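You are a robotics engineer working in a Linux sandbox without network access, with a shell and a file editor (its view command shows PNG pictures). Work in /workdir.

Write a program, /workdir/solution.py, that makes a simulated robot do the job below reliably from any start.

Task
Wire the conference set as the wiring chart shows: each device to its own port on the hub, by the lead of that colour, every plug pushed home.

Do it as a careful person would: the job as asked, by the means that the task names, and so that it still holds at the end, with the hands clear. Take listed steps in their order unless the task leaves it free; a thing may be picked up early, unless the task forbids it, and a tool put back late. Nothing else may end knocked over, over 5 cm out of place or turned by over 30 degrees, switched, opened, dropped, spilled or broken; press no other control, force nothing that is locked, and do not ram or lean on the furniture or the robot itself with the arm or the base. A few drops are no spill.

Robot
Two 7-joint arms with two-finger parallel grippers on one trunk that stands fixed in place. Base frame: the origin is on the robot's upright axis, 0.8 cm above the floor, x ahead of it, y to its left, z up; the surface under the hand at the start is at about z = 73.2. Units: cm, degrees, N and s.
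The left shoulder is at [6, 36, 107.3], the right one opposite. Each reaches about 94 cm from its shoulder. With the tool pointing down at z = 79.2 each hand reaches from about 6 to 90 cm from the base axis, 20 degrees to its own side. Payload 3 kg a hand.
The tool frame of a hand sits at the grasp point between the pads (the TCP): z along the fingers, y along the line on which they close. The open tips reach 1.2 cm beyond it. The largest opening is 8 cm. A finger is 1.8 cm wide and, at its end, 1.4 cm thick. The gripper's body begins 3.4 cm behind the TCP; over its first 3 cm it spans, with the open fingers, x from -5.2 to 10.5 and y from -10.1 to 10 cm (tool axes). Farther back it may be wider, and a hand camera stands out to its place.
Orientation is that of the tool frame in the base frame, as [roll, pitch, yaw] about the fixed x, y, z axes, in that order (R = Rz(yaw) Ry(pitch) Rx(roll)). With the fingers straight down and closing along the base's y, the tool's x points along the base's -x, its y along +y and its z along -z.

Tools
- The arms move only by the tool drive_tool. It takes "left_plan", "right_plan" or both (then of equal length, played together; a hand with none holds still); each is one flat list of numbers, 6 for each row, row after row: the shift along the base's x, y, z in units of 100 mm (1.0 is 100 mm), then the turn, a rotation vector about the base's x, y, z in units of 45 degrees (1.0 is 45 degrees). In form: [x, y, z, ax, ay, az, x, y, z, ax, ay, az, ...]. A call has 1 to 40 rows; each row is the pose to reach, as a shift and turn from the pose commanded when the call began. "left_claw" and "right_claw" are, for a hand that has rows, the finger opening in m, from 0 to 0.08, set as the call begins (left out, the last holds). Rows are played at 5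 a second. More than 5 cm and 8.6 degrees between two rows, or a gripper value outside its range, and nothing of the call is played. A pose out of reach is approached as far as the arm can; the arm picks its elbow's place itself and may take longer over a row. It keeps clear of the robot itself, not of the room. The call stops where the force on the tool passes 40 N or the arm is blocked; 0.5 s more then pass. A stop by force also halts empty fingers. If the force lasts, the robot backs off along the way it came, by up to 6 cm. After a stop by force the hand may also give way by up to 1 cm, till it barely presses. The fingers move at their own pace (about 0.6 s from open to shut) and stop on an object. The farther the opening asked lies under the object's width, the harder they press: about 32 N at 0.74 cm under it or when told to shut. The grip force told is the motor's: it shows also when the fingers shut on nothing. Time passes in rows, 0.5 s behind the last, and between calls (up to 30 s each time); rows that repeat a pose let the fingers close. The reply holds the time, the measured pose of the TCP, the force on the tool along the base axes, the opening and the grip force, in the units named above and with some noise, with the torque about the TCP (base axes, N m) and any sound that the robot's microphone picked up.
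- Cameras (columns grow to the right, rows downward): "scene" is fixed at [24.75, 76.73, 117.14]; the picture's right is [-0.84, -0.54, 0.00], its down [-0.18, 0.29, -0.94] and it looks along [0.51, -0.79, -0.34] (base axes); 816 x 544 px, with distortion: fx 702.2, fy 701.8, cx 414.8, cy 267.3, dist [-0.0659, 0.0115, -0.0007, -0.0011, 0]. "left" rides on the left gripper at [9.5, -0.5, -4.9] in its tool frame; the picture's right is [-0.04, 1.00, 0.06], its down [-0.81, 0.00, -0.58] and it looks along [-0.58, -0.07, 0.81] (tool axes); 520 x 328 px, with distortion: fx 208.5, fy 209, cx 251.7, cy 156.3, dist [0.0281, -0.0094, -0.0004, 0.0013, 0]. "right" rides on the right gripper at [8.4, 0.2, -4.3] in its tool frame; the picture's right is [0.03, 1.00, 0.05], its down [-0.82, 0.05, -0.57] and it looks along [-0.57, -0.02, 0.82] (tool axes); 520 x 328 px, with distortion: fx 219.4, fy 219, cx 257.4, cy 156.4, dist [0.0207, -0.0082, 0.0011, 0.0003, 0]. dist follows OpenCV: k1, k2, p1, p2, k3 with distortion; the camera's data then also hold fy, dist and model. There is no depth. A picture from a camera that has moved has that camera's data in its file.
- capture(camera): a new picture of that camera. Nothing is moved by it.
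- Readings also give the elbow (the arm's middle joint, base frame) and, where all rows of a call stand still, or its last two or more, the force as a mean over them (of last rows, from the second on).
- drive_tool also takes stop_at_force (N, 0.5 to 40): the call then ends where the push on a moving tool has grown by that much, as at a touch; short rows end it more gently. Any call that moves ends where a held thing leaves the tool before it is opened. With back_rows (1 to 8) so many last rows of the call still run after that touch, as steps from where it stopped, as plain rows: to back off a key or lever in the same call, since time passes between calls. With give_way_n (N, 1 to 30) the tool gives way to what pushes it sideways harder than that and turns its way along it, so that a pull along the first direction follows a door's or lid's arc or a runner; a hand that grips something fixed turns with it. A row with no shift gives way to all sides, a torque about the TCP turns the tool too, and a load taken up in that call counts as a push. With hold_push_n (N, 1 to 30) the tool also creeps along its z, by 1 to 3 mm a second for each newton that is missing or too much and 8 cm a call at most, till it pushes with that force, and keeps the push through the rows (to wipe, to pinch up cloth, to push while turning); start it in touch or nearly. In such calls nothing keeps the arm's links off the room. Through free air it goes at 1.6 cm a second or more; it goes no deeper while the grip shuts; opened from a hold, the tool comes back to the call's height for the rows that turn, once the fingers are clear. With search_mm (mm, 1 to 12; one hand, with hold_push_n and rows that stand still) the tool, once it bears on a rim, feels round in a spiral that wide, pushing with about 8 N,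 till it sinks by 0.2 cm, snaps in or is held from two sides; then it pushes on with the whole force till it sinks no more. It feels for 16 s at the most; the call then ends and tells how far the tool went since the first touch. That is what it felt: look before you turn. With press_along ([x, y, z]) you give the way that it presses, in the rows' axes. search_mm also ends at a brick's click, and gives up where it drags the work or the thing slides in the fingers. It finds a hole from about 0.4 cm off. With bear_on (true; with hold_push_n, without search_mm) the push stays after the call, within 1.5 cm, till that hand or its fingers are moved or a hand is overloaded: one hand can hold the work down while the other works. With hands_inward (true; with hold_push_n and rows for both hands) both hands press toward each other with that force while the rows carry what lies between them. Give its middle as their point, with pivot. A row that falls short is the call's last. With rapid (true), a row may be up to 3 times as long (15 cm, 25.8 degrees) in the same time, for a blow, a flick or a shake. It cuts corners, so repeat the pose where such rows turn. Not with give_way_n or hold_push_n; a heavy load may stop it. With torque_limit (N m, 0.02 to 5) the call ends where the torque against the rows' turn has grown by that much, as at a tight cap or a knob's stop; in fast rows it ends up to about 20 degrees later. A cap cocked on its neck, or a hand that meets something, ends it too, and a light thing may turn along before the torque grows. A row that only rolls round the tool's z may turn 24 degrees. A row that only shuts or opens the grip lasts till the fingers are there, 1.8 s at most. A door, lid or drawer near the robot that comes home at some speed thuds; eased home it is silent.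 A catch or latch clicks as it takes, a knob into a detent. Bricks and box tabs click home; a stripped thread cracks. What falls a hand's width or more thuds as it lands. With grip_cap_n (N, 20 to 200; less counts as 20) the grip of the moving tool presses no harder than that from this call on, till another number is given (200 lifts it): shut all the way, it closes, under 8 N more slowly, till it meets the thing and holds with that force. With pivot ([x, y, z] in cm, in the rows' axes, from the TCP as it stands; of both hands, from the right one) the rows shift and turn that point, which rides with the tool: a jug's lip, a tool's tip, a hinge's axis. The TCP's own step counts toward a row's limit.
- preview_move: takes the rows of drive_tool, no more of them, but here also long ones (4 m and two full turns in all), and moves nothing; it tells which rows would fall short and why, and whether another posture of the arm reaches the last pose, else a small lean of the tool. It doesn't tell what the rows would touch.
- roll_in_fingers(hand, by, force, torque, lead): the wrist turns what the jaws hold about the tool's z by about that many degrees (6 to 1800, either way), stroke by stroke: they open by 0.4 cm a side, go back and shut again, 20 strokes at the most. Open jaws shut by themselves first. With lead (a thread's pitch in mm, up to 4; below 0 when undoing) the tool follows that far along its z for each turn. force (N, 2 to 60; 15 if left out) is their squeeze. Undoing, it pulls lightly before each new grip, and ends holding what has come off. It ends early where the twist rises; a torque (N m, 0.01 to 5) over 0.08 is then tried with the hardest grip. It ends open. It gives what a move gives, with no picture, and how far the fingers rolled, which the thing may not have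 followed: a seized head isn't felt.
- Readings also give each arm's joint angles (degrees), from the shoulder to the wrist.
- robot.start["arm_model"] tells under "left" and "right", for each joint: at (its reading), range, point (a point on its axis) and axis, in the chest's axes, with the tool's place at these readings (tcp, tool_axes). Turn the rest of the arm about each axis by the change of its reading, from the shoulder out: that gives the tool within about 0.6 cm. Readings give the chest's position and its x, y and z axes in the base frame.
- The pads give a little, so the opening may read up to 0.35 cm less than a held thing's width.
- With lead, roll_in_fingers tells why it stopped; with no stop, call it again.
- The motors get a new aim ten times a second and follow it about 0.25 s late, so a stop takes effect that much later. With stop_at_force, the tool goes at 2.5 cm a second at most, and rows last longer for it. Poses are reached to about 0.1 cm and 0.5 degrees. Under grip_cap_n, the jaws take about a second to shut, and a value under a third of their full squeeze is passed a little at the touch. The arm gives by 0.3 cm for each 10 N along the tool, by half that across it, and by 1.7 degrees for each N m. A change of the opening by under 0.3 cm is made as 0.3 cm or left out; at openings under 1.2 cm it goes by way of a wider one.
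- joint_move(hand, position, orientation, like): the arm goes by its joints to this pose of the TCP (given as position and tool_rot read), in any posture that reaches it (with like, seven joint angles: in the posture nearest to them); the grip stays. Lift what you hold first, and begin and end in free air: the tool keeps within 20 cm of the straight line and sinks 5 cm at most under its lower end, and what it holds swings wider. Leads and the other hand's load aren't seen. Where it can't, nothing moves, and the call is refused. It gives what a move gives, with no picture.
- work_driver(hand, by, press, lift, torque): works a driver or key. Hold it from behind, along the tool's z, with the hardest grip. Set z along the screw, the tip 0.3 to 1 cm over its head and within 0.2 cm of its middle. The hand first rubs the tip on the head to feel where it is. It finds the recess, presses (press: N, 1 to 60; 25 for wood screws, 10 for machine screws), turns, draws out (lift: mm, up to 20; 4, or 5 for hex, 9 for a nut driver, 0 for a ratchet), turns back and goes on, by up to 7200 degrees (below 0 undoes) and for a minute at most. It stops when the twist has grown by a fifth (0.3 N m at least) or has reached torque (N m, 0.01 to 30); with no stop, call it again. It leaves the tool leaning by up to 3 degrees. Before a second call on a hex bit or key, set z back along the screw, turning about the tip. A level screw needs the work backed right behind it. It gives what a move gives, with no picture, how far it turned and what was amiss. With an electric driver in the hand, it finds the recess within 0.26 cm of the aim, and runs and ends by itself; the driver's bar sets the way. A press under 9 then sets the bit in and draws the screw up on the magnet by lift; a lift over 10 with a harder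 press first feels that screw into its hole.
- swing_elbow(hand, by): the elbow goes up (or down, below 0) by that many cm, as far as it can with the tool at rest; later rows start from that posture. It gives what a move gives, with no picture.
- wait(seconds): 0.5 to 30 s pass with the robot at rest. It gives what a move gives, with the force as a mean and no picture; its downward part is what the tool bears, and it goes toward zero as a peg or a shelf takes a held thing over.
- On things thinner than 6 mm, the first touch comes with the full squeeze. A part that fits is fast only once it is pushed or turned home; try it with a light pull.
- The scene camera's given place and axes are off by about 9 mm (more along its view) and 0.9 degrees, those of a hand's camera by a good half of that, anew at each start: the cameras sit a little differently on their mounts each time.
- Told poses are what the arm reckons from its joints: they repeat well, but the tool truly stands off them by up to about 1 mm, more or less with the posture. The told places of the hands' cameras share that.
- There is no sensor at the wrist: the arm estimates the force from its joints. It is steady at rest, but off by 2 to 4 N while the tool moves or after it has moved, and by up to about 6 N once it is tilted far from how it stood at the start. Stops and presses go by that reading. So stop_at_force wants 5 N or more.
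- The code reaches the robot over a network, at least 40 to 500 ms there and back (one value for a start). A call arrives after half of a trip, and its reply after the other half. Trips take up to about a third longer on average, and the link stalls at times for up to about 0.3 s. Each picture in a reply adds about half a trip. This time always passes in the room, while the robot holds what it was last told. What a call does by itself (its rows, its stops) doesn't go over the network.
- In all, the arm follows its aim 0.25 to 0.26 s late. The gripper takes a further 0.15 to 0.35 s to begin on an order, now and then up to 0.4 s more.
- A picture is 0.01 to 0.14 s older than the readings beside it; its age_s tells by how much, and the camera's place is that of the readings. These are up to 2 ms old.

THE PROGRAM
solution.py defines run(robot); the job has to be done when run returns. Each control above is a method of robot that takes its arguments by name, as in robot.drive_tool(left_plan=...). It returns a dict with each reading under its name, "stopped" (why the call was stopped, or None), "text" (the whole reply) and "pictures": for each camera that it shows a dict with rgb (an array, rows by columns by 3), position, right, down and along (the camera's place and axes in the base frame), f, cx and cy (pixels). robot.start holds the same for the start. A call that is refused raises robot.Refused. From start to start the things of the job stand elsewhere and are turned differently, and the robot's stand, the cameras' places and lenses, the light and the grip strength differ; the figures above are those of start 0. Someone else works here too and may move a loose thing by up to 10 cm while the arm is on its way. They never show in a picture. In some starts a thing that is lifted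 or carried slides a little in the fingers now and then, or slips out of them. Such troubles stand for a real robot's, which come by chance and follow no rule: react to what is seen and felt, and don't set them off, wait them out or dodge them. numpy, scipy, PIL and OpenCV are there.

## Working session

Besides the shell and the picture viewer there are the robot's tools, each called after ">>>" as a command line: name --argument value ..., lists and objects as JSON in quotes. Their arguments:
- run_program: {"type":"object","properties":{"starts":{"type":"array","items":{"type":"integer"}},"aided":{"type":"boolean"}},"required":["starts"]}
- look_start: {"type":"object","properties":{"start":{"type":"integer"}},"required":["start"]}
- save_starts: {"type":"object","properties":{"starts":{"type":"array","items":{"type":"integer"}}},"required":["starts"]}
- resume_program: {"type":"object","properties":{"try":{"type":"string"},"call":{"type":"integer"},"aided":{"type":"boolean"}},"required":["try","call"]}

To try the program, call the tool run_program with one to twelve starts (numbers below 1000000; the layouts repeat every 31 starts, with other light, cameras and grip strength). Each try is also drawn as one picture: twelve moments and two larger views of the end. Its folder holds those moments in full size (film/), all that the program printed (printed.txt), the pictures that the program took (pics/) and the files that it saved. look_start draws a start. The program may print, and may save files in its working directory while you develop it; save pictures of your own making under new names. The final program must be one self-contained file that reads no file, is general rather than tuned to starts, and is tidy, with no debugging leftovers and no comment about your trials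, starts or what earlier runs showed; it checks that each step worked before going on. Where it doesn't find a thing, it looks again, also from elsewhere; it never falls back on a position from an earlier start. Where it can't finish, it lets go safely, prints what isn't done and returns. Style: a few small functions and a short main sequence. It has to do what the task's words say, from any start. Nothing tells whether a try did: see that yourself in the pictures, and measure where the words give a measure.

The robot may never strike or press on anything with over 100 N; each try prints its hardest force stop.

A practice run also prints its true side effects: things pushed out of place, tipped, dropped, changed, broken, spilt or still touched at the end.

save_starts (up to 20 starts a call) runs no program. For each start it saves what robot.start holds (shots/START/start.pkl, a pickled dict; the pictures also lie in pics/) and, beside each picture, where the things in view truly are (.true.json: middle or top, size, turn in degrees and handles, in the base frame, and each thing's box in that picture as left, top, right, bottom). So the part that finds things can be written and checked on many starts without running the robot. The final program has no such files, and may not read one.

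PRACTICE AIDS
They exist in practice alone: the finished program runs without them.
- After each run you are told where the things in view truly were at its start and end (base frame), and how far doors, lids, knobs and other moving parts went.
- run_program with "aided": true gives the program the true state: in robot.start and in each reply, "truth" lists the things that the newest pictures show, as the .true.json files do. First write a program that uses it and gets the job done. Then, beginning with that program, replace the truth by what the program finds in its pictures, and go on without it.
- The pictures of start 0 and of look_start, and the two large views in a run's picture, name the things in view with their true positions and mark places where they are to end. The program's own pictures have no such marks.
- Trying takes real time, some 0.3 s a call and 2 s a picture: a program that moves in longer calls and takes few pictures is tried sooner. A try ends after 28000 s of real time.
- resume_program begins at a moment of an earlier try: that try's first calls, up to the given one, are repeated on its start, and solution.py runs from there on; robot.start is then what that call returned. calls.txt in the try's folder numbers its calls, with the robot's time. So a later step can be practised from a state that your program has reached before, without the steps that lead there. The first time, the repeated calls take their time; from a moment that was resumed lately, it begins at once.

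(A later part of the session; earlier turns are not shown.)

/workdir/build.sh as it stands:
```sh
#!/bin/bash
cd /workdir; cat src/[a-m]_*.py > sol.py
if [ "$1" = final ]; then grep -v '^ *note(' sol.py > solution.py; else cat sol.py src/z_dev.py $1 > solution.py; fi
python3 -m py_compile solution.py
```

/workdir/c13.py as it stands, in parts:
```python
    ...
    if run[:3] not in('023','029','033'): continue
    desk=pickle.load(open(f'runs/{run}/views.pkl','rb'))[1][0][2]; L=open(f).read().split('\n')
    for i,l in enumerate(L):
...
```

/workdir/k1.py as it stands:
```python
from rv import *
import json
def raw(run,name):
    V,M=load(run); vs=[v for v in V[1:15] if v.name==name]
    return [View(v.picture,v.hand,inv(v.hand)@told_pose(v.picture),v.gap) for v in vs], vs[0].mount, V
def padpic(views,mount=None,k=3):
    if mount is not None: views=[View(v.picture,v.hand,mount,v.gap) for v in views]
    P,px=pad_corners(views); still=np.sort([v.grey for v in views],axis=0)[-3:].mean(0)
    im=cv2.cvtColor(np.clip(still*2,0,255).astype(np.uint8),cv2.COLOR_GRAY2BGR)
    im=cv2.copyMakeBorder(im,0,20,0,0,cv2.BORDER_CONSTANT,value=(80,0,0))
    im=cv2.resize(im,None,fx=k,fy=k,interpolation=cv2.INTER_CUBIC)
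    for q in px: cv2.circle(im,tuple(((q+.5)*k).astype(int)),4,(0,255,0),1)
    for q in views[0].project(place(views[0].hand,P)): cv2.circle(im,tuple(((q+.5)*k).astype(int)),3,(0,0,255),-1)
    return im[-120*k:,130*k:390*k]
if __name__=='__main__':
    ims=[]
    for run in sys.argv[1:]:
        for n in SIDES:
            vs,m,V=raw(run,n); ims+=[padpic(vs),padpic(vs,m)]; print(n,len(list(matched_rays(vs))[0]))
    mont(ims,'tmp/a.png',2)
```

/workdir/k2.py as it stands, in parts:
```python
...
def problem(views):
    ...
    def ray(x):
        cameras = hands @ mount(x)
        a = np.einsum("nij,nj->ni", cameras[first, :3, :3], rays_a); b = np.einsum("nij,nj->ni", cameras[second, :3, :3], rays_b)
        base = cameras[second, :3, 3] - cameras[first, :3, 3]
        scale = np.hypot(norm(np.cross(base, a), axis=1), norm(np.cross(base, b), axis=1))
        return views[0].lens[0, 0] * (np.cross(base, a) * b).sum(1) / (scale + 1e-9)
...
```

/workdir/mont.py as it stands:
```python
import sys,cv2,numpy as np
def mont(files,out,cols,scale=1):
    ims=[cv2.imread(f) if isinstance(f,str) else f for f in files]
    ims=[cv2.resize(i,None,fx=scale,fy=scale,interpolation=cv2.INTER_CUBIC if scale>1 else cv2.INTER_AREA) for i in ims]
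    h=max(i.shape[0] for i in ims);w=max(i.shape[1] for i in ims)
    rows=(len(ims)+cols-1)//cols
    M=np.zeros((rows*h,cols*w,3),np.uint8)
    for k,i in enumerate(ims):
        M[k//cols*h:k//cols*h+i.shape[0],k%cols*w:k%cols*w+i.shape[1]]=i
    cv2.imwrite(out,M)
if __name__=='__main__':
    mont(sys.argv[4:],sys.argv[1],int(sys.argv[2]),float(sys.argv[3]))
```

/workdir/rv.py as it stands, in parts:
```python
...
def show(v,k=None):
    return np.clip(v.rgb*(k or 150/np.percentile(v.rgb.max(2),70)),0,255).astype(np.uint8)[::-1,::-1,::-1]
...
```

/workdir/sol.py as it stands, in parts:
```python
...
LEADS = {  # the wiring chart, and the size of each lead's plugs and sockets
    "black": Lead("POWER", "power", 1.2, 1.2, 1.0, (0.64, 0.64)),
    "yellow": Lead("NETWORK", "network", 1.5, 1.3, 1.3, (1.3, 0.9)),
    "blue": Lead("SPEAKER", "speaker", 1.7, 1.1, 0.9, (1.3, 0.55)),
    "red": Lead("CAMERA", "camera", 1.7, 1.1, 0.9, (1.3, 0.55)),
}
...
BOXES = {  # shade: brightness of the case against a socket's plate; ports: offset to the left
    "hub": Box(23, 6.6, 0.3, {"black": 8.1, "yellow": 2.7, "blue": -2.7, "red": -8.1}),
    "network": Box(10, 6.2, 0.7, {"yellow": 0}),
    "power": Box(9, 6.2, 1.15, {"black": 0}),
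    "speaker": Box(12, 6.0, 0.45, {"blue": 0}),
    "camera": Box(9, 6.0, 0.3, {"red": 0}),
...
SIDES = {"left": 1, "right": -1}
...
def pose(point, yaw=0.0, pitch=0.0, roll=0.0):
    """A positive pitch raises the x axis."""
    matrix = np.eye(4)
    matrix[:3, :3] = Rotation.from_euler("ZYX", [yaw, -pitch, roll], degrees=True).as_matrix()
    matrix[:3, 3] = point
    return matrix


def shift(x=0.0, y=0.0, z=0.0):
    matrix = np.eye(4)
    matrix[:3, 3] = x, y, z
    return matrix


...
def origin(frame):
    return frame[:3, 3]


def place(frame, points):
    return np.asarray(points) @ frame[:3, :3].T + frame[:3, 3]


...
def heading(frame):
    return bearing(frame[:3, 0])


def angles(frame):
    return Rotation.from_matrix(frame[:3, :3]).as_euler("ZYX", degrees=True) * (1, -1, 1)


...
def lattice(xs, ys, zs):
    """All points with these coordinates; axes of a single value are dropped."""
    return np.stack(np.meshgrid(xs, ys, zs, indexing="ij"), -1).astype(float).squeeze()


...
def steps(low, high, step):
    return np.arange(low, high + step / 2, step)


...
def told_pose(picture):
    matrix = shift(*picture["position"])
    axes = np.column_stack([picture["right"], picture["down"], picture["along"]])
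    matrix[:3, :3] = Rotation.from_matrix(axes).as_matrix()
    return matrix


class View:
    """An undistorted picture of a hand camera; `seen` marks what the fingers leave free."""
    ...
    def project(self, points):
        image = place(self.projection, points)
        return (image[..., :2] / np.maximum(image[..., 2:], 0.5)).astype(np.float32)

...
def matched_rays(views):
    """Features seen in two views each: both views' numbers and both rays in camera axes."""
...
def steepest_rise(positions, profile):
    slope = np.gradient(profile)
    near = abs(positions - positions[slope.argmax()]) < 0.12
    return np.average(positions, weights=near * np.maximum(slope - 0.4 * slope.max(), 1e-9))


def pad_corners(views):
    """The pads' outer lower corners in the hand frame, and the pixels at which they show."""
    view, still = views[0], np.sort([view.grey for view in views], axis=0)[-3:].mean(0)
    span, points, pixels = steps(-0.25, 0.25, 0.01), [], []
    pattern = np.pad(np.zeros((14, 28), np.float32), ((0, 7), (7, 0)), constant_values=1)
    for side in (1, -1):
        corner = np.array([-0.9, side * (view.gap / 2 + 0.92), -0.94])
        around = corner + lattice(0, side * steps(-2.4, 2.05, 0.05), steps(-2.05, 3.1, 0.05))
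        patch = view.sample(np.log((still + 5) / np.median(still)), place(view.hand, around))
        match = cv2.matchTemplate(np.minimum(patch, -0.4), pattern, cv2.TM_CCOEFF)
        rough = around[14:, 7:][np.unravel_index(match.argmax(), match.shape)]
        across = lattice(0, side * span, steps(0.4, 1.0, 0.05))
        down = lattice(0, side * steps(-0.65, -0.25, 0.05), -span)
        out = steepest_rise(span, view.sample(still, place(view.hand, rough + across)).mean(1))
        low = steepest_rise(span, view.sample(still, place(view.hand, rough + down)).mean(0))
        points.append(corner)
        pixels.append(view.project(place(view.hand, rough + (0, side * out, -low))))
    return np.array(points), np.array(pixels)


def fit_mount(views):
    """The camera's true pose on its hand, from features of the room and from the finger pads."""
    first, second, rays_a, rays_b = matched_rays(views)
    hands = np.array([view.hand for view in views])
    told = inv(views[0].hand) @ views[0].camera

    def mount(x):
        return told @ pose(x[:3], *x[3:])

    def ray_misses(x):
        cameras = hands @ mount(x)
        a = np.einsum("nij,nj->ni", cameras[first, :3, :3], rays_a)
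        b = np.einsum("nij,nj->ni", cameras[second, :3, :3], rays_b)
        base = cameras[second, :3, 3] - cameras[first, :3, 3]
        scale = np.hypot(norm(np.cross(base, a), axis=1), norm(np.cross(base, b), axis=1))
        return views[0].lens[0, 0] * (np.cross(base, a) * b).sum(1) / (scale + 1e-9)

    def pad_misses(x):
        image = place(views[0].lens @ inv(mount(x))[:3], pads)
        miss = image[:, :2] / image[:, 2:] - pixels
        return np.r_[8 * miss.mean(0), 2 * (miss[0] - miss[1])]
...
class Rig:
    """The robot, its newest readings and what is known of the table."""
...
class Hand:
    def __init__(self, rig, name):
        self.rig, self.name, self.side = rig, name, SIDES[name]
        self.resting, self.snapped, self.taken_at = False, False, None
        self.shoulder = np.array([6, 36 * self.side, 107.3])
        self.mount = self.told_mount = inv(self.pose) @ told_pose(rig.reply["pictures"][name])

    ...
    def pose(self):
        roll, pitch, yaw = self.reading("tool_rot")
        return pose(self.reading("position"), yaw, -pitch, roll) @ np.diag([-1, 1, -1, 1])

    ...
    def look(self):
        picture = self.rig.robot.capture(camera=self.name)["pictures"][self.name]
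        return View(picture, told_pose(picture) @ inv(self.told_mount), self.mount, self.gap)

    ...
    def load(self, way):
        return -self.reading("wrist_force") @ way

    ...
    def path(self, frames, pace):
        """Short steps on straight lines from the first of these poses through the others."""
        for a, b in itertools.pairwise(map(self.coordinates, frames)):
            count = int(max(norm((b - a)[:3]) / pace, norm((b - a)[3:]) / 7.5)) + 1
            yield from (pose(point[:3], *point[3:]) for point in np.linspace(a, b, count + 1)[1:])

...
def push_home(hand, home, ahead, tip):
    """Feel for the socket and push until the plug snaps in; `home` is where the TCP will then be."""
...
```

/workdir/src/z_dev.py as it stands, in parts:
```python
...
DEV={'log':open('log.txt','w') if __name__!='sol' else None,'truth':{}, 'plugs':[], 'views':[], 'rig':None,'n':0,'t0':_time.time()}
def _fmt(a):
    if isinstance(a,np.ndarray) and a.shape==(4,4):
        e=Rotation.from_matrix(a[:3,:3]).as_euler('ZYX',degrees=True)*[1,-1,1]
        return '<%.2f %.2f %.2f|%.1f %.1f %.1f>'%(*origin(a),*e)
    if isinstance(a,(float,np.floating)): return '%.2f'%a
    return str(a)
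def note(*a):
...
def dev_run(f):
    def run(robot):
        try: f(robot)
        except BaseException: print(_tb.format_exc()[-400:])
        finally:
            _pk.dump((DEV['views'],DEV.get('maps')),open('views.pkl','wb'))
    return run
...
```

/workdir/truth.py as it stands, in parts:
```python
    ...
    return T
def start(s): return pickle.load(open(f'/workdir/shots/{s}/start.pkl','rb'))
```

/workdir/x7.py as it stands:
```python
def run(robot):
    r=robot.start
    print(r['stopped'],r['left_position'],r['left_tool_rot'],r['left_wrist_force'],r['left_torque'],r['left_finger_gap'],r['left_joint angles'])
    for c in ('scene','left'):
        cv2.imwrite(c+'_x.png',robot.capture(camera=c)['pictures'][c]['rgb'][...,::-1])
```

```bash
cd /workdir && ./build.sh && nproc && cat > k3.py <<'E'
# build the calibration set
from k2 import *
import os,re
S={}
for d in sorted(glob.glob('runs/0*_start*')):
    s=int(d.split('start')[1]); run=d[5:]
    try:
        if os.path.exists(d+'/views.pkl'):
            D=pickle.load(open(d+'/views.pkl','rb')); V=D[0] if isinstance(D,tuple) else D
            if len(V)<24 or [v[0] for v in V[:14]]!=['left']*7+['right']*7 or abs(V[0][4]-3)>.3: continue
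            for n,vs in (('left',V[:7]),('right',V[7:14])):
                S[run,n]=dict(views=[(v[1],v[2],v[4]) for v in vs],later=[(v[1],v[2],v[4],v[5]) for v in V[14:] if v[0]==n and v[5]][:60])
        elif run[:3] in('041','042'):
            st=pickle.load(open(f'shots/{s}/start.pkl','rb'))
            for n in SIDES:
                r,p,y=st[n+'_tool_rot']; H=pose(st[n+'_position'],y,-p,r)@np.diag([-1,1,-1,1]); told=inv(H)@told_pose(st['pictures'][n]); vs=[]
                for f in sorted(glob.glob(f'{d}/pics/*_{n}.json'),key=lambda f:int(f.split('/')[-1].split('_')[0]))[1:8]:
                    pic=json.load(open(f)); pic['rgb']=np.array(Image.open(f[:-4]+'png').convert('RGB')); vs.append((pic,told_pose(pic)@inv(told),3.0))
                S[run,n]=dict(views=vs,later=[])
    except Exception as e: print(d,repr(e))
os.makedirs('tmp/cal',exist_ok=True)
for (run,n),v in S.items(): pickle.dump(v,open(f'tmp/cal/{run}_{n}.pkl','wb'))
print(len(S),len({(r.split('start')[1],n) for r,n in S}))
E
python3 k3.py; cat > k4.py <<'E'
from k2 import *
from multiprocessing import Pool
cv2.setNumThreads(1)
def get(f):
    D=pickle.load(open(f,'rb')); return [View(p,h,inv(h)@told_pose(p),g) for p,h,g in D['views']],D['later']
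def vec(T): return np.r_[origin(T),angles(T)]
def one(f):
    views,_=get(f); mount,ray,pad,first,second=problem(views); told=mount(np.zeros(6))
    old=vec(inv(told)@fit_mount(views)); x=np.zeros(6)
    for t in (8,5,3,2,1.5,1,.6,.6,.6):
        w=1/(1+(ray(x)/t)**2); x=least_squares(lambda x:np.r_[w*ray(x),x],x).x
    v=View(views[0].picture,views[0].hand,mount(x),3); row=v.project(place(v.hand,(-.9,0,-.94)))[1]
    return f[8:-4],old,x,(abs(ray(x))<.6).sum(),(abs(ray(old))<.6).sum(),row
if __name__=='__main__':
    R=Pool(8).map(one,sorted(glob.glob('tmp/cal/*.pkl'))); pickle.dump(R,open('tmp/k4.pkl','wb'))
    X=np.array([r[1] for r in R]); D=np.array([r[2]-r[1] for r in R])
    print('std',X.std(0),'max',abs(X).max(0)); print('rays-full med',np.median(D,0),'mad',np.median(abs(D),0),'p95',np.percentile(abs(D),95,0))
    print('rows',np.percentile([r[5] for r in R],[0,5,25,50,75,95,98,100]),'inl',np.percentile([r[3] for r in R],[0,5,25,50]))
    for r in R:
        if norm((r[2]-r[1])[:3])>.22 or norm((r[2]-r[1])[3:])>.5 or r[5]>285 or norm(r[1][:3])>1.3: print(*r)
E
time python3 k4.py
```

```text
2bash: 11072 Killed                     python3 k3.py
numpy/_core/_methods.py:222: RuntimeWarning: Degrees of freedom <= 0 for slice
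  ret = _var(a, axis=axis, dtype=dtype, out=out, ddof=ddof,
numpy/_core/_methods.py:180: RuntimeWarning: invalid value encountered in divide
  arrmean = um.true_divide(arrmean, div, out=arrmean,
numpy/_core/_methods.py:214: RuntimeWarning: invalid value encountered in scalar divide
  ret = ret.dtype.type(ret / rcount)
Traceback (most recent call last):
  File "/workdir/k4.py", line 17, in <module>
    print('std',X.std(0),'max',abs(X).max(0)); print('rays-full med',np.median(D,0),'mad',np.median(abs(D),0),'p95',np.percentile(abs(D),95,0))
                               ~~~~~~~~~~^^^
ValueError: zero-size array to reduction operation maximum which has no identity

real	0m0.993s
user	0m0.720s
sys	0m0.147s
```

```bash
cd /workdir && df -h . | tail -1 && python3 - <<'E'
s=open('k3.py').read()
s=s.replace("S={}\n","""os.makedirs('tmp/cal',exist_ok=True)
class Store(set):
    def __setitem__(self,k,v): self.add(k); pickle.dump(v,open(f'tmp/cal/{k[0]}_{k[1]}.pkl','wb'))
S=Store()
""").replace("for (run,n),v in S.items(): pickle.dump(v,open(f'tmp/cal/{run}_{n}.pkl','wb'))\n","").replace("[:60]","[:14]")
open('k3.py','w').write(s)
E
sed -i 's/Pool(8)/Pool(2)/' k4.py; export OMP_NUM_THREADS=1 OPENBLAS_NUM_THREADS=1; python3 k3.py; time python3 k4.py
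```

```text
/dev/vda        252G   13G   69G  16% /
212 148
std [0.32 0.25 0.57 0.61 0.34 0.29] max [0.74 0.9  1.82 5.39 1.   0.77]
rays-full med [ 0.   -0.02  0.01  0.   -0.   -0.02] mad [0.07 0.04 0.04 0.04 0.1  0.04] p95 [0.32 0.14 0.16 0.12 0.47 0.16]
rows [204.05 212.55 229.26 238.52 250.01 263.66 282.04 304.52] inl [126.  246.5 320.  399. ]
008_start1_left [-0.31 -0.1   0.5   0.06 -0.12  0.04] [ 0.19 -0.26  0.52  0.17  0.64 -0.14] 453 481 257.76932
011_start1_left [-0.3  -0.1   0.5   0.06 -0.08  0.05] [ 0.22 -0.27  0.52  0.17  0.71 -0.15] 457 482 258.151
013_start31_right [ 0.16 -0.46 -1.26  0.04  0.32 -0.16] [ 0.19 -0.46 -1.31  0.09  0.34 -0.16] 351 353 230.58482
013_start33_right [ 0.08  0.04 -0.7  -0.82 -0.08  0.03] [-0.27  0.02 -0.56 -0.91 -0.57  0.08] 343 344 237.23598
014_start0_left [ 0.56  0.16 -0.22  0.5  -0.3  -0.04] [ 0.25  0.01 -0.32  0.39 -0.7  -0.2 ] 543 542 228.34807
014_start0_right [ 0.34 -0.39 -1.31  0.15 -0.35 -0.16] [ 0.47 -0.41 -1.35  0.17 -0.17 -0.15] 425 423 231.88324
014_start8_right [-0.14  0.06  0.11 -0.22 -0.49 -0.34] [ 0.1  -0.    0.12 -0.14 -0.19 -0.46] 403 403 227.97028
017_start31_right [ 0.17 -0.44 -1.25 -0.05  0.38 -0.08] [ 0.2  -0.41 -1.24 -0.05  0.43 -0.05] 372 375 230.44609
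017_start33_right [ 0.08  0.04 -0.7  -0.8  -0.07  0.03] [-0.22  0.06 -0.54 -0.85 -0.5   0.11] 330 326 236.72798
017_start39_right [ 0.3  -0.07 -0.43 -0.29 -0.07 -0.26] [ 0.53 -0.02 -0.42 -0.32  0.24 -0.29] 301 300 239.56116
018_start41_right [-0.12 -0.2   0.24 -0.25  0.24  0.  ] [-0.44 -0.24  0.13 -0.25 -0.21 -0.08] 284 287 232.95137
018_start61_right [-0.24  0.38  0.41 -0.33 -0.17  0.09] [-1.16  0.18  0.64 -0.61 -1.45 -0.03] 254 301 256.2416
023_start84_right [-0.19 -0.31  0.1   0.16 -0.09 -0.21] [-0.53 -0.33 -0.02  0.11 -0.62 -0.27] 241 255 251.97675
026_start63_left [ 0.17  0.11  0.18 -0.08 -0.06 -0.35] [-0.07  0.09  0.14 -0.13 -0.44 -0.35] 364 364 239.68257
029_start68_left [ 0.3   0.16 -0.43  0.11 -0.32 -0.2 ] [ 0.15  0.12 -0.58  0.1  -0.54 -0.29] 264 260 207.90529
033_start49_right [ 0.19 -0.06  0.14  0.43  0.35  0.1 ] [-0.11 -0.08  0.27  0.3  -0.13  0.12] 427 420 253.8559
033_start51_right [ 0.34 -0.02 -0.17 -0.44 -0.1   0.1 ] [ 0.17 -0.23 -0.1  -0.57 -0.34 -0.08] 522 520 241.3457
033_start57_right [-0.29 -0.16 -0.2   0.24 -0.17  0.3 ] [-0.04 -0.27 -0.22  0.24  0.21  0.14] 461 461 246.79337
037_start49_right [ 0.18 -0.06  0.15  0.31  0.34  0.08] [-0.18 -0.05  0.35  0.16 -0.22  0.1 ] 464 451 253.96463
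037_start51_right [ 0.35  0.02 -0.18 -0.43 -0.04  0.35] [ 0.06 -0.13 -0.13 -0.52 -0.49  0.15] 572 546 239.85202
038_start49_right [ 0.18 -0.05  0.14  0.45  0.28  0.14] [-0.01 -0.15  0.35  0.44 -0.05  0.08] 472 469 255.9385
038_start51_right [ 0.35  0.01 -0.18 -0.31 -0.07  0.29] [ 0.13 -0.15 -0.14 -0.39 -0.43  0.08] 538 532 239.69127
039_start49_right [ 0.17 -0.06  0.15  0.36  0.3   0.08] [-0.01 -0.07  0.34  0.26 -0.01  0.09] 516 509 254.09178
039_start71_left [ 0.37 -0.04  1.1  -0.17  0.45  0.1 ] [ 0.69 -0.13  1.07 -0.13  0.94 -0.  ] 251 250 221.42845
040_start128_right [-0.23  0.1   0.45  0.25  0.06  0.08] [-0.55  0.08  0.36  0.18 -0.35 -0.04] 292 295 231.80261
040_start134_right [ 0.23 -0.21  0.3  -0.04 -0.03  0.47] [-0.06 -0.26  0.46 -0.01 -0.49  0.49] 285 289 268.02505
040_start135_right [ 0.66 -0.04 -0.4   0.01  0.14  0.04] [ 0.39 -0.07 -0.36 -0.05 -0.27 -0.08] 453 449 254.03482
041_start138_right [-0.15  0.14  1.64 -0.16 -0.48 -0.12] [-0.18  0.12  1.58 -0.18 -0.52 -0.15] 418 419 231.97351
041_start144_right [ 0.35 -0.1   1.32 -0.25 -0.66 -0.3 ] [ 0.25 -0.1   1.24 -0.31 -0.81 -0.32] 556 552 235.66628
041_start145_right [ 0.5   0.31 -1.08  0.14 -0.02 -0.3 ] [-0.19  0.43 -0.81  0.07 -1.05 -0.05] 370 389 227.3509
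041_start146_right [-0.64  0.43  1.37 -5.39  0.55  0.56] [-0.41  0.04  1.69 -0.15 -0.23 -0.18] 286 104 287.76138
042_start148_left [ 0.25 -0.21  1.82 -2.28  0.04  0.11] [ 0.31 -0.33  1.97  0.07 -0.34 -0.21] 327 207 303.76517
042_start148_right [ 0.07 -0.14 -0.53 -0.19 -0.09 -0.14] [-0.03 -0.16 -0.31 -0.22 -0.27 -0.1 ] 534 523 228.97687
042_start149_right [ 0.26 -0.07 -0.19 -0.41 -0.37  0.11] [ 0.05 -0.14 -0.25 -0.41 -0.72  0.01] 482 484 230.66927
042_start152_left [ 0.21 -0.05  0.8   0.26 -0.35  0.48] [0.45 0.08 0.92 0.33 0.02 0.59] 394 395 266.50638
043_start148_left [ 0.72  0.1   1.54  4.89 -0.59 -0.09] [ 0.39 -0.35  1.99 -0.09 -0.23 -0.25] 332 191 304.51636
043_start153_left [ 0.13  0.26  0.2  -0.32 -0.07 -0.1 ] [-0.22  0.33  0.12 -0.28 -0.63 -0.08] 383 382 250.56448
real	2m14.091s
user	3m48.198s
sys	0m29.452s
```

```bash
cd /workdir && cat ed.py && python3 - <<'E'
s=open('src/b_camera.py').read()
a=s.index('def pad_corners'); 
new='''def pad_corners(views):
    """The pads' outer lower corners in the hand frame, and the pixels at which they show."""
    def brightness(points):
        pixels = view.project(place(view.hand, points))
        return cv2.remap(still, pixels, None, cv2.INTER_LINEAR, borderMode=cv2.BORDER_REPLICATE)

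    view, still = views[0], np.sort([view.grey for view in views], axis=0)[-3:].mean(0)
    span, points, found = steps(-0.25, 0.25, 0.01), [], []
    pattern = np.pad(np.zeros((14, 18), np.float32), ((0, 7), (7, 0)), constant_values=1)
    for side in (1, -1):
        corner = np.array([-0.9, side * (view.gap / 2 + 0.92), -0.94])
        around = corner + lattice(0, side * steps(-1.7, 1.35, 0.05), steps(-0.95, 1.5, 0.05))
        patch = np.log((brightness(around) + 5) / np.median(still))
        match = cv2.matchTemplate(np.minimum(patch, -0.4), pattern, cv2.TM_CCOEFF)
        rough = around[14:, 7:][np.unravel_index(match.argmax(), match.shape)]
        out = steepest_rise(span, brightness(rough + lattice(0, side * span, steps(0.4, 1.0, 0.05))).mean(1))
        low = steepest_rise(span, brightness(rough + lattice(0, side * steps(-0.65, -0.25, 0.05), -span)).mean(0))
        points.append(corner)
        found.append(rough + (0, side * out, -low))
    return np.array(points), view.project(place(view.hand, found))


def fit_mount(views):
    """The camera's true pose on its hand, from features of the room and, if they agree, the finger pads."""
    first, second, rays_a, rays_b = matched_rays(views)
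    hands = np.array([view.hand for view in views])
    told = inv(views[0].hand) @ views[0].camera

    def mount(x):
        return told @ pose(x[:3], *x[3:])

    def ray_misses(x):
        cameras = hands @ mount(x)
        a = np.einsum("nij,nj->ni", cameras[first, :3, :3], rays_a)
        b = np.einsum("nij,nj->ni", cameras[second, :3, :3], rays_b)
        base = cameras[second, :3, 3] - cameras[first, :3, 3]
        scale = np.hypot(norm(np.cross(base, a), axis=1), norm(np.cross(base, b), axis=1))
        return views[0].lens[0, 0] * (np.cross(base, a) * b).sum(1) / (scale + 1e-9)

    def pad_misses(x):
        image = place(views[0].lens @ inv(mount(x))[:3], pads)
        miss = image[:, :2] / image[:, 2:] - pixels
        return np.r_[8 * miss.mean(0), 2 * (miss[0] - miss[1])]

    def settle(x, more_misses):
        for tolerance in (8, 5, 3, 2, 1.5, 1, 0.6, 0.6, 0.6):
            weight = 1 / (1 + (ray_misses(x) / tolerance) ** 2)
            x = least_squares(lambda x: np.r_[weight * ray_misses(x), more_misses(x), x], x).x
        return x, weight.sum()

    rough, support = settle(np.zeros(6), lambda x: ())
    pads, pixels = pad_corners([View(view.picture, view.hand, mount(rough), view.gap) for view in views])
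    fine, kept = settle(rough, pad_misses)
    note("mount", rough, fine, support, kept)
    return mount(fine if kept > 0.9 * support else rough)
'''
open('src/b_camera.py','w').write(s[:a]+new)
E
./build.sh; cat > k5.py <<'E'
from k4 import *
import sol
def one(f):
    views,_=get(f); L=[]; sol.note=lambda *a:L.append(a); fit_mount(views); return f[8:-4],*L[0][1:]
if __name__=='__main__':
    O={r[0]:r for r in pickle.load(open('tmp/k4.pkl','rb'))}
    R=Pool(2).map(one,sorted(glob.glob('tmp/cal/*.pkl'))); pickle.dump(R,open('tmp/k5.pkl','wb'))
    print(np.percentile([r[4]/r[3] for r in R],[0,1,5,50,95,100]))
    for r in R:
        if r[0] not in O or abs(r[2]-O[r[0]][1]).max()>.07 or r[4]/r[3]<.97: print(r[0],r[1],r[2],'old',O.get(r[0],[0,0])[1],round(r[3]),round(r[4]))
E
export OMP_NUM_THREADS=1 OPENBLAS_NUM_THREADS=1; python3 k5.py; for s in 150 153; do echo $s; awk '{d=$2-p; p=$2; if($4=="capture")c=$1; if(d>5.5 && $1-c>3 && $1-c<12 && q<1.35) print "search at",$1,$2,d,"capture",c; q=d}' runs/042_start$s/calls.txt; done
```

```text
def sub(f,a,b):
    s=open('src/'+f).read(); assert s.count(a)==1,(f,a,s.count(a)); open('src/'+f,'w').write(s.replace(a,b))
def between(f,a,b,new):
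    s=open('src/'+f).read(); i=s.index(a); j=s.index(b,i) if b else len(s); open('src/'+f,'w').write(s[:i]+new+s[j:])
[0.98 0.98 0.98 1.   1.03 1.15]
041_start146_right [-0.41  0.04  1.69 -0.15 -0.23 -0.18] [-0.33  0.12  1.57 -0.17 -0.09 -0.09] old [-0.64  0.43  1.37 -5.39  0.55  0.56] 274 274
042_start148_left [ 0.31 -0.33  1.97  0.07 -0.34 -0.21] [ 0.44 -0.37  1.86  0.07 -0.11 -0.25] old [ 0.25 -0.21  1.82 -2.28  0.04  0.11] 314 306
043_start148_left [ 0.39 -0.35  1.99 -0.09 -0.23 -0.25] [ 0.43 -0.38  1.85 -0.05 -0.17 -0.3 ] old [ 0.72  0.1   1.54  4.89 -0.59 -0.09] 327 319
150
search at 517 1041.9 17 capture 509
153
search at 503 932.2 16.9 capture 493
```

```bash
cd /workdir && cat > x11.py <<'E'
def _state(rig,hand,colour,name,tag=''):
    v=hand.look(); B=DEV['truth'].get(name)
    if B is None:
        for t in rig.robot.capture(camera='scene')['truth']:
            if name in t['name']: B=DEV['truth'][name]=pose((*t['centre'][:2],t['foot_top_z'][0]),t['yaw']+90)@shift(-5.5)
    t=min((t for t in DEV['plugs'] if colour in t['name']),key=lambda t:norm(t['centre']-origin(hand.pose)))
    P=pose(t['centre'],t['yaw']+90,t['tilt']-90)@shift((1-LEADS[colour].tip)/2)
    S=B@shift(-1.5,BOXES[name].ports[colour],3.4) if B is not None else np.eye(4)
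    print(tag,'plug in seat',_fmt(inv(S)@P),'tip',place(inv(S)@P,(1.5+LEADS[colour].tip,0,0)),'in hand',_fmt(inv(hand.pose)@P),'size',t.get('size'),hand.gap)
def _x(robot):
    robot.start['pictures']={n:robot.capture(camera=n)['pictures'][n] for n in SIDES}
    rig=Rig(robot); hand=min(rig.hands,key=lambda h:h.gap); colour,name=CASE(robot.start['time']); lead=LEADS[colour]
    ahead=pose((0,0,0),heading(hand.pose))[:3,0]; home=origin(hand.pose)+(lead.tip+.3)*ahead
    rig.desk=pose(home,heading(hand.pose)); _state(rig,hand,colour,name)
    ok=push_home(hand, home, ahead, lead.tip); _state(rig,hand,colour,name,ok)
CASE=lambda t:('yellow','hub') if t<1000 else ('yellow','network') if t<1100 else ('red','hub')
run=dev_run(_x)
E
./build.sh x11.py; awk '$2>1500' runs/042_start153/calls.txt | awk '{d=$2-p;p=$2; printf "%s%s ",($4=="capture"?"["$1"c]":sprintf("%.1f",d)),""}'; echo;  awk '$1>485 && $1<520' runs/042_start153/calls.txt | awk '{d=$2-p;p=$2; printf "%s%s ",($4=="capture"?"["$1"c]":sprintf("%.1f",d)),""}'
```

```text
1501.0 1.3 1.1 0.8 1.9 1.5 1.5 3.5 [798c] 2.5 [800c] 3.4 3.9 [803c] 2.5 [805c] 4.7 4.8 2.7 [809c] 1.7 2.3 1.9 1.5 1.9 4.6 [816c] 2.6 1.5 1.3 1.2 1.3 1.3 1.1 1.0 1.1 1.1 1.2 1.0 1.1 0.9 1.5 1.5 1.5 2.6 [835c] 2.6 [837c] 3.5 3.9 [840c] 2.5 [842c] 4.7 4.5 2.7 [846c] 1.7 2.3 1.9 1.5 1.9 5.3 5.3 5.2 5.3 5.3 1.1 3.0 1.3 1.5 1.7 4.3 [863c] 2.2 3.0 3.3 [867c] 3.4 3.2 [870c] 3.1 [872c] 4.4 5.3 2.7 [876c] 2.4 2.3 1.8 1.5 1.9 5.3 5.3 5.3 5.3 1.8 1.1 3.1 1.6 1.4 1.7 4.5 [893c] 2.5 [895c] 3.5 3.8 [898c] 2.4 [900c] 4.0 4.3 2.7 [904c] 1.6 2.3 1.9 1.4 1.9 3.7 [911c] 2.6 1.7 1.3 1.3 1.2 1.3 1.1 1.1 1.1 1.0 1.1 1.3 0.9 2.9 2.0 1.5 3.5 3.0 1.5 1.4 1.7 1.5 1.1 1.1 4.3 2.3 1.1 [939c] 2.0 [941c] 6.0 3.9 3.3 1.6 1.7 1.9 1.6 1.5 1.3 1.1 1.1 1.1 1.0 4.6 4.2 2.3 1.1 [959c] 2.7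 [961c] 4.4 [963c] 2.5 [965c] 3.5 3.1 [968c] 3.1 [970c] 4.1 3.9 2.7 [974c] 1.7 2.3 1.9 1.3 1.8 3.7 [981c] 2.7 1.4 1.3 1.3 1.2 1.3 1.3 1.1 1.0 1.1 1.1 1.1 1.3 1.0 0.9 1.9 1.5 1.5 3.6 [1001c] 2.5 [1003c] 3.4 3.0 [1006c] 2.4 [1008c] 3.8 4.5 2.7 [1012c] 1.6 2.3 2.2 1.5 1.8 3.8 [1019c] 2.6 1.7 1.5 1.3 1.3 1.1 1.1 1.1 1.1 1.1 1.1 1.1 0.9 1.5 1.5 1.4 2.5 [1037c] 2.4 [1039c] 3.4 3.3 [1042c] 2.3 [1044c] 4.1 
892.0 1.9 3.4 [489c] 1.6 [491c] 3.8 [493c] 2.6 1.6 1.1 1.1 1.2 1.0 1.1 1.1 1.1 16.9 0.8 0.9 3.5 2.0 1.2 2.3 1.5 1.1 1.7 1.6 1.7 1.7 0.9 0.9 1.4 1.5 
```

>>> resume_program --try "042_start150" --call 511 --aided true

```text
start 150: the program ran to its end; ended at 1051 s after 16 calls; force stops 0; side effects: cs yellow lead a is still touched; picture: runs/050_start150/film.png
truly, at the start (base frame, cm): yellow lead middle [68.2, -29.9, 73.7]; yellow plug middle [71.6, -12.4, 74.1], turned -18.0 degrees; yellow plug middle [60.8, -46.0, 74.1], turned 162.0 degrees; black lead middle [67.6, 8.6, 73.7]; black plug middle [65.6, 26.1, 74.1], turned 0.0 degrees; black plug middle [65.5, -8.8, 74.1], turned 180.0 degrees; red lead middle [80.2, 17.2, 73.7]; red plug middle [81.5, 34.8, 74.0], turned -9.0 degrees; red plug middle [76.1, 0.3, 74.0], turned 171.0 degrees; blue lead middle [57.6, -25.2, 73.7]; blue plug middle [60.0, -7.7, 74.0], turned -14.0 degrees; blue plug middle [51.2, -41.5, 74.0], turned 166.0 degrees
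truly, at the end (base frame, cm): yellow lead middle [70.7, 6.8, 74.6]; yellow plug middle [81.4, 13.4, 75.8], turned -102.0 degrees; yellow plug middle [78.4, -3.2, 76.9], turned -102.0 degrees; black lead middle [75.0, 16.1, 74.9]; black plug middle [79.3, 2.1, 76.8], turned -102.0 degrees; red lead middle [57.0, -30.6, 74.0]; red plug middle [51.2, -46.8, 74.1], turned 152.0 degrees; red plug middle [65.0, -15.5, 74.0], turned -24.0 degrees; blue lead middle [57.4, -25.1, 73.7]; blue plug middle [60.0, -7.7, 74.0], turned -14.0 degrees; blue plug middle [51.2, -41.5, 74.0], turned 166.0 degrees; network box middle [88.7, 11.9, 76.6], turned -102.0 degrees; power unit middle [91.6, 25.9, 76.6], turned -102.0 degrees; conference hub middle [84.7, -7.3, 76.8], turned -102.0 degrees; camera stand middle [77.9, -40.2, 80.7], turned -102.0 degrees; wiring chart middle [107.1, -9.3, 86.7], turned -94.0 degrees
 plug in seat <-1.29 -0.10 -0.47|1.0 29.0 -0.0> tip [ 1.16 -0.06  0.88] in hand <0.12 0.03 -1.31|0.5 13.7 0.3> size [1.5, 1.3, 5.3] 1.42
False plug in seat <-0.58 -0.05 -1.17|-0.0 28.0 -0.0> tip [ 1.89 -0.05  0.14] in hand <0.10 0.08 -1.29|-0.1 15.9 -0.5> size [1.5, 1.3, 5.3] 1.4
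```

>>> resume_program --try "042_start153" --call 495 --aided true

```text
start 153: the program ran to its end; ended at 935 s after 14 calls; force stops 1, the hardest at 40 N; side effects: cs red lead a is still touched; picture: runs/051_start153/film.png
truly, at the start (base frame, cm): yellow lead middle [60.1, -20.5, 74.1]; yellow plug middle [68.0, -4.2, 74.5], turned -14.0 degrees; yellow plug middle [59.7, -38.5, 74.5], turned 166.0 degrees; black lead middle [67.6, 23.0, 74.1]; black plug middle [60.6, 39.1, 74.4], turned 17.0 degrees; black plug middle [70.6, 5.6, 74.4], turned -163.0 degrees; red lead middle [75.9, 30.9, 74.3]; red plug middle [84.1, 45.7, 74.4], turned -17.0 degrees; red plug middle [73.7, 12.4, 74.4], turned 163.0 degrees; blue lead middle [73.3, -29.1, 74.1]; blue plug middle [67.9, -12.5, 74.4], turned 12.0 degrees; blue plug middle [74.9, -46.7, 74.4], turned -166.0 degrees; speakerphone middle [84.1, -17.4, 76.8], turned -90.0 degrees; camera stand middle [83.7, -32.5, 81.0], turned -100.0 degrees; conference hub middle [84.5, 2.3, 77.1], turned -90.0 degrees
truly, at the end (base frame, cm): yellow lead middle [66.0, 23.5, 74.2]; yellow plug middle [69.3, 5.7, 74.6], turned -146.0 degrees; yellow plug middle [62.2, 41.2, 74.5], turned -15.0 degrees; black lead middle [70.3, 23.2, 75.1]; black plug middle [77.6, 10.5, 77.2], turned -93.0 degrees; black plug middle [77.7, 35.8, 77.2], turned -89.0 degrees; red lead middle [73.4, -7.1, 75.0]; red plug middle [77.0, 4.9, 76.5], turned 90.0 degrees; red plug middle [69.7, -24.1, 74.4], turned 147.0 degrees; blue lead middle [73.3, -29.1, 74.1]; blue plug middle [67.9, -12.5, 74.4], turned 12.0 degrees; blue plug middle [74.9, -46.7, 74.4], turned -166.0 degrees; conference hub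 middle [84.6, 2.3, 77.1], turned -90.0 degrees; network box middle [84.8, 22.7, 76.9], turned -90.0 degrees; speakerphone middle [84.5, -17.3, 76.8], turned -90.0 degrees; power unit middle [84.9, 35.7, 76.9], turned -90.0 degrees
 plug in seat <-8.38 0.82 -2.59|-56.0 -5.0 0.0> tip [-6.82 -1.49 -2.83] in hand <-6.64 0.82 -0.83|-58.2 -15.2 -14.5> size [1.5, 1.3, 5.3] 1.63
False plug in seat <-8.38 0.82 -2.59|-56.0 -5.0 0.0> tip [-6.82 -1.49 -2.83] in hand <-6.83 0.96 0.02|-58.9 -17.4 -12.8> size [1.5, 1.3, 5.3] 1.59
```

```bash
cd /workdir && ls runs/042_start153/pics | grep png | awk -F_ '$1>405 && $1<600' | tr '\n' ' '; cat > pv.py <<'E'
import sys,glob,cv2,numpy as np
from mont import mont
ims=[]
for k in sys.argv[2:]:
    f=glob.glob(f'runs/{sys.argv[1]}/pics/{int(k):03d}_*.png')[0]; im=cv2.imread(f)[::-1,::-1]
    im=np.clip(im*(170/np.percentile(im.max(2),70)),0,255).astype(np.uint8).copy(); cv2.putText(im,f.split('/')[-1][:-4],(5,320),0,.6,(255,255,255),2); ims.append(im)
mont(ims,'tmp/a.png',min(3,len(ims)))
E
python3 pv.py 042_start153 $(ls runs/042_start153/pics | grep png | awk -F_ '$1>405 && $1<497{print $1}' | tail -9)
```

```text
407_left.png 412_left.png 415_right.png 417_right.png 421_left.png 429_left.png 446_left.png 448_left.png 452_right.png 454_right.png 458_left.png 465_left.png 484_left.png 486_left.png 489_right.png 491_right.png 496_left.png 514_left.png 516_left.png 520_right.png 522_right.png 524_right.png 526_right.png 529_left.png 531_left.png 534_left.png 537_left.png 544_left.png 546_left.png 548_left.png 
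```

View /workdir/tmp/a.png

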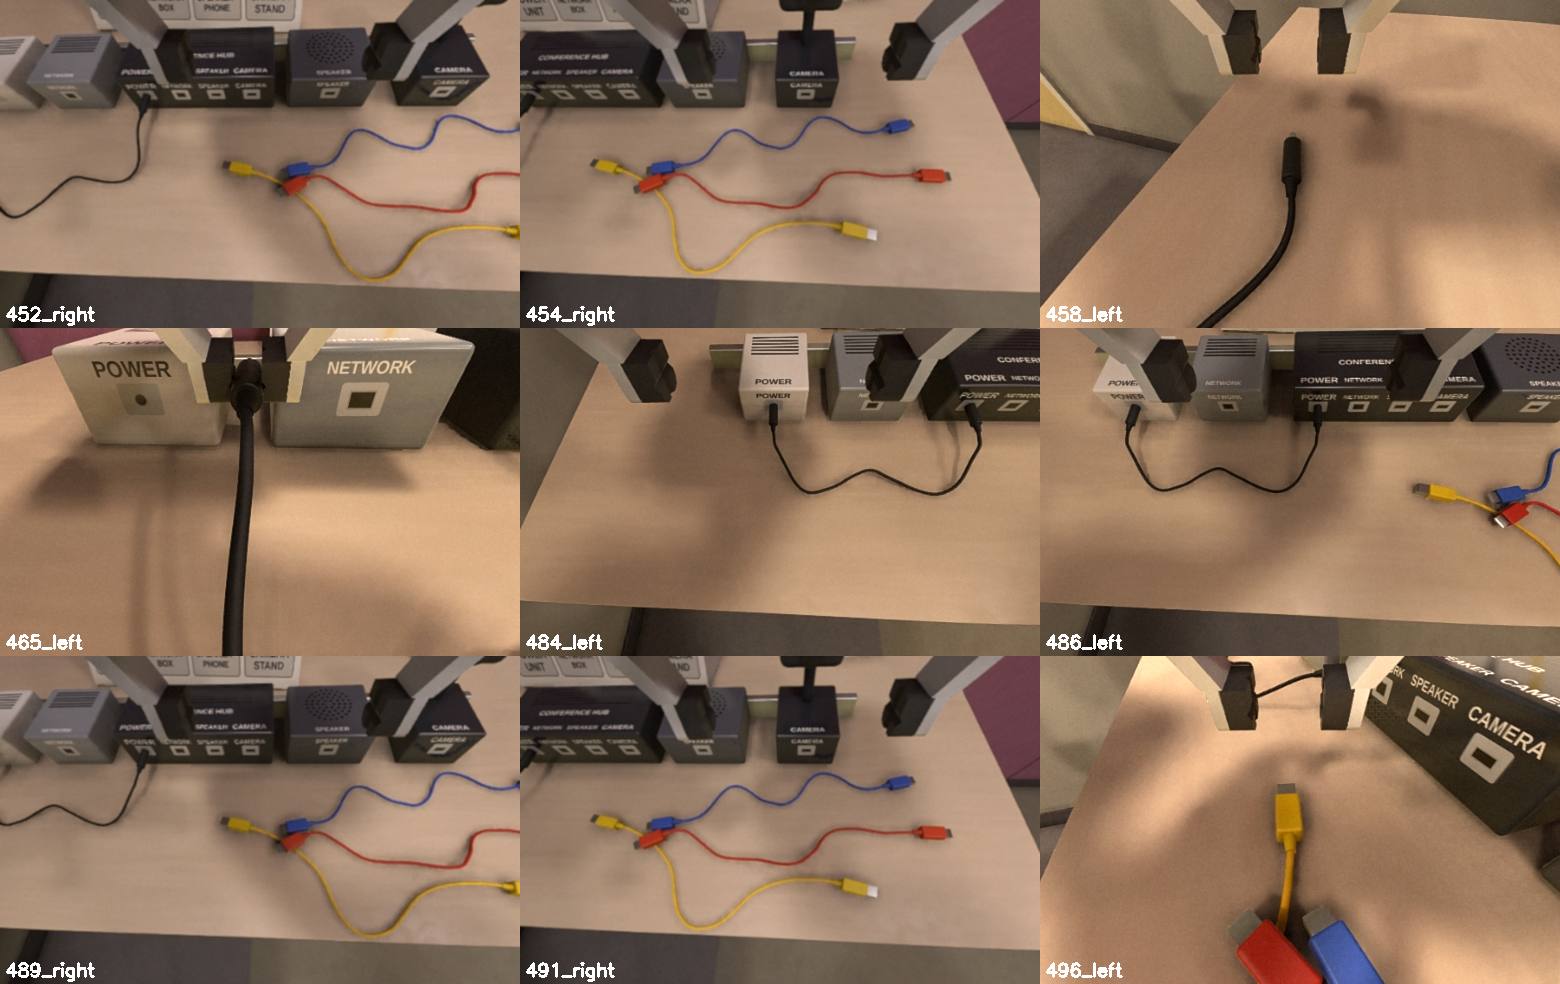

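```bash
cd /workdir && cat > pv.py <<'E'
# pv.py run lastcall count
import sys,glob,cv2,numpy as np
from mont import mont
def pics(run):
    C=[int(l.split()[0]) for l in open(f'runs/{run}/calls.txt') if 'capture' in l]
    F=sorted(glob.glob(f'runs/{run}/pics/*.png'),key=lambda f:int(f.split('/')[-1].split('_')[0]))[3:]
    assert len(C)==len(F); return list(zip(C,F))
if __name__=='__main__':
    ims=[]
    for c,f in [p for p in pics(sys.argv[1]) if p[0]<=int(sys.argv[2])][-int(sys.argv[3]):]:
        im=cv2.imread(f)[::-1,::-1]
        im=np.clip(im*(170/np.percentile(im.max(2),70)),0,255).astype(np.uint8).copy(); cv2.putText(im,str(c)+f.split('_')[-1][:-4],(5,320),0,.6,(255,255,255),2); ims.append(im)
    mont(ims,'tmp/a.png',min(3,len(ims)))
E
python3 pv.py 042_start153 493 9
```

```text
(no output)
```

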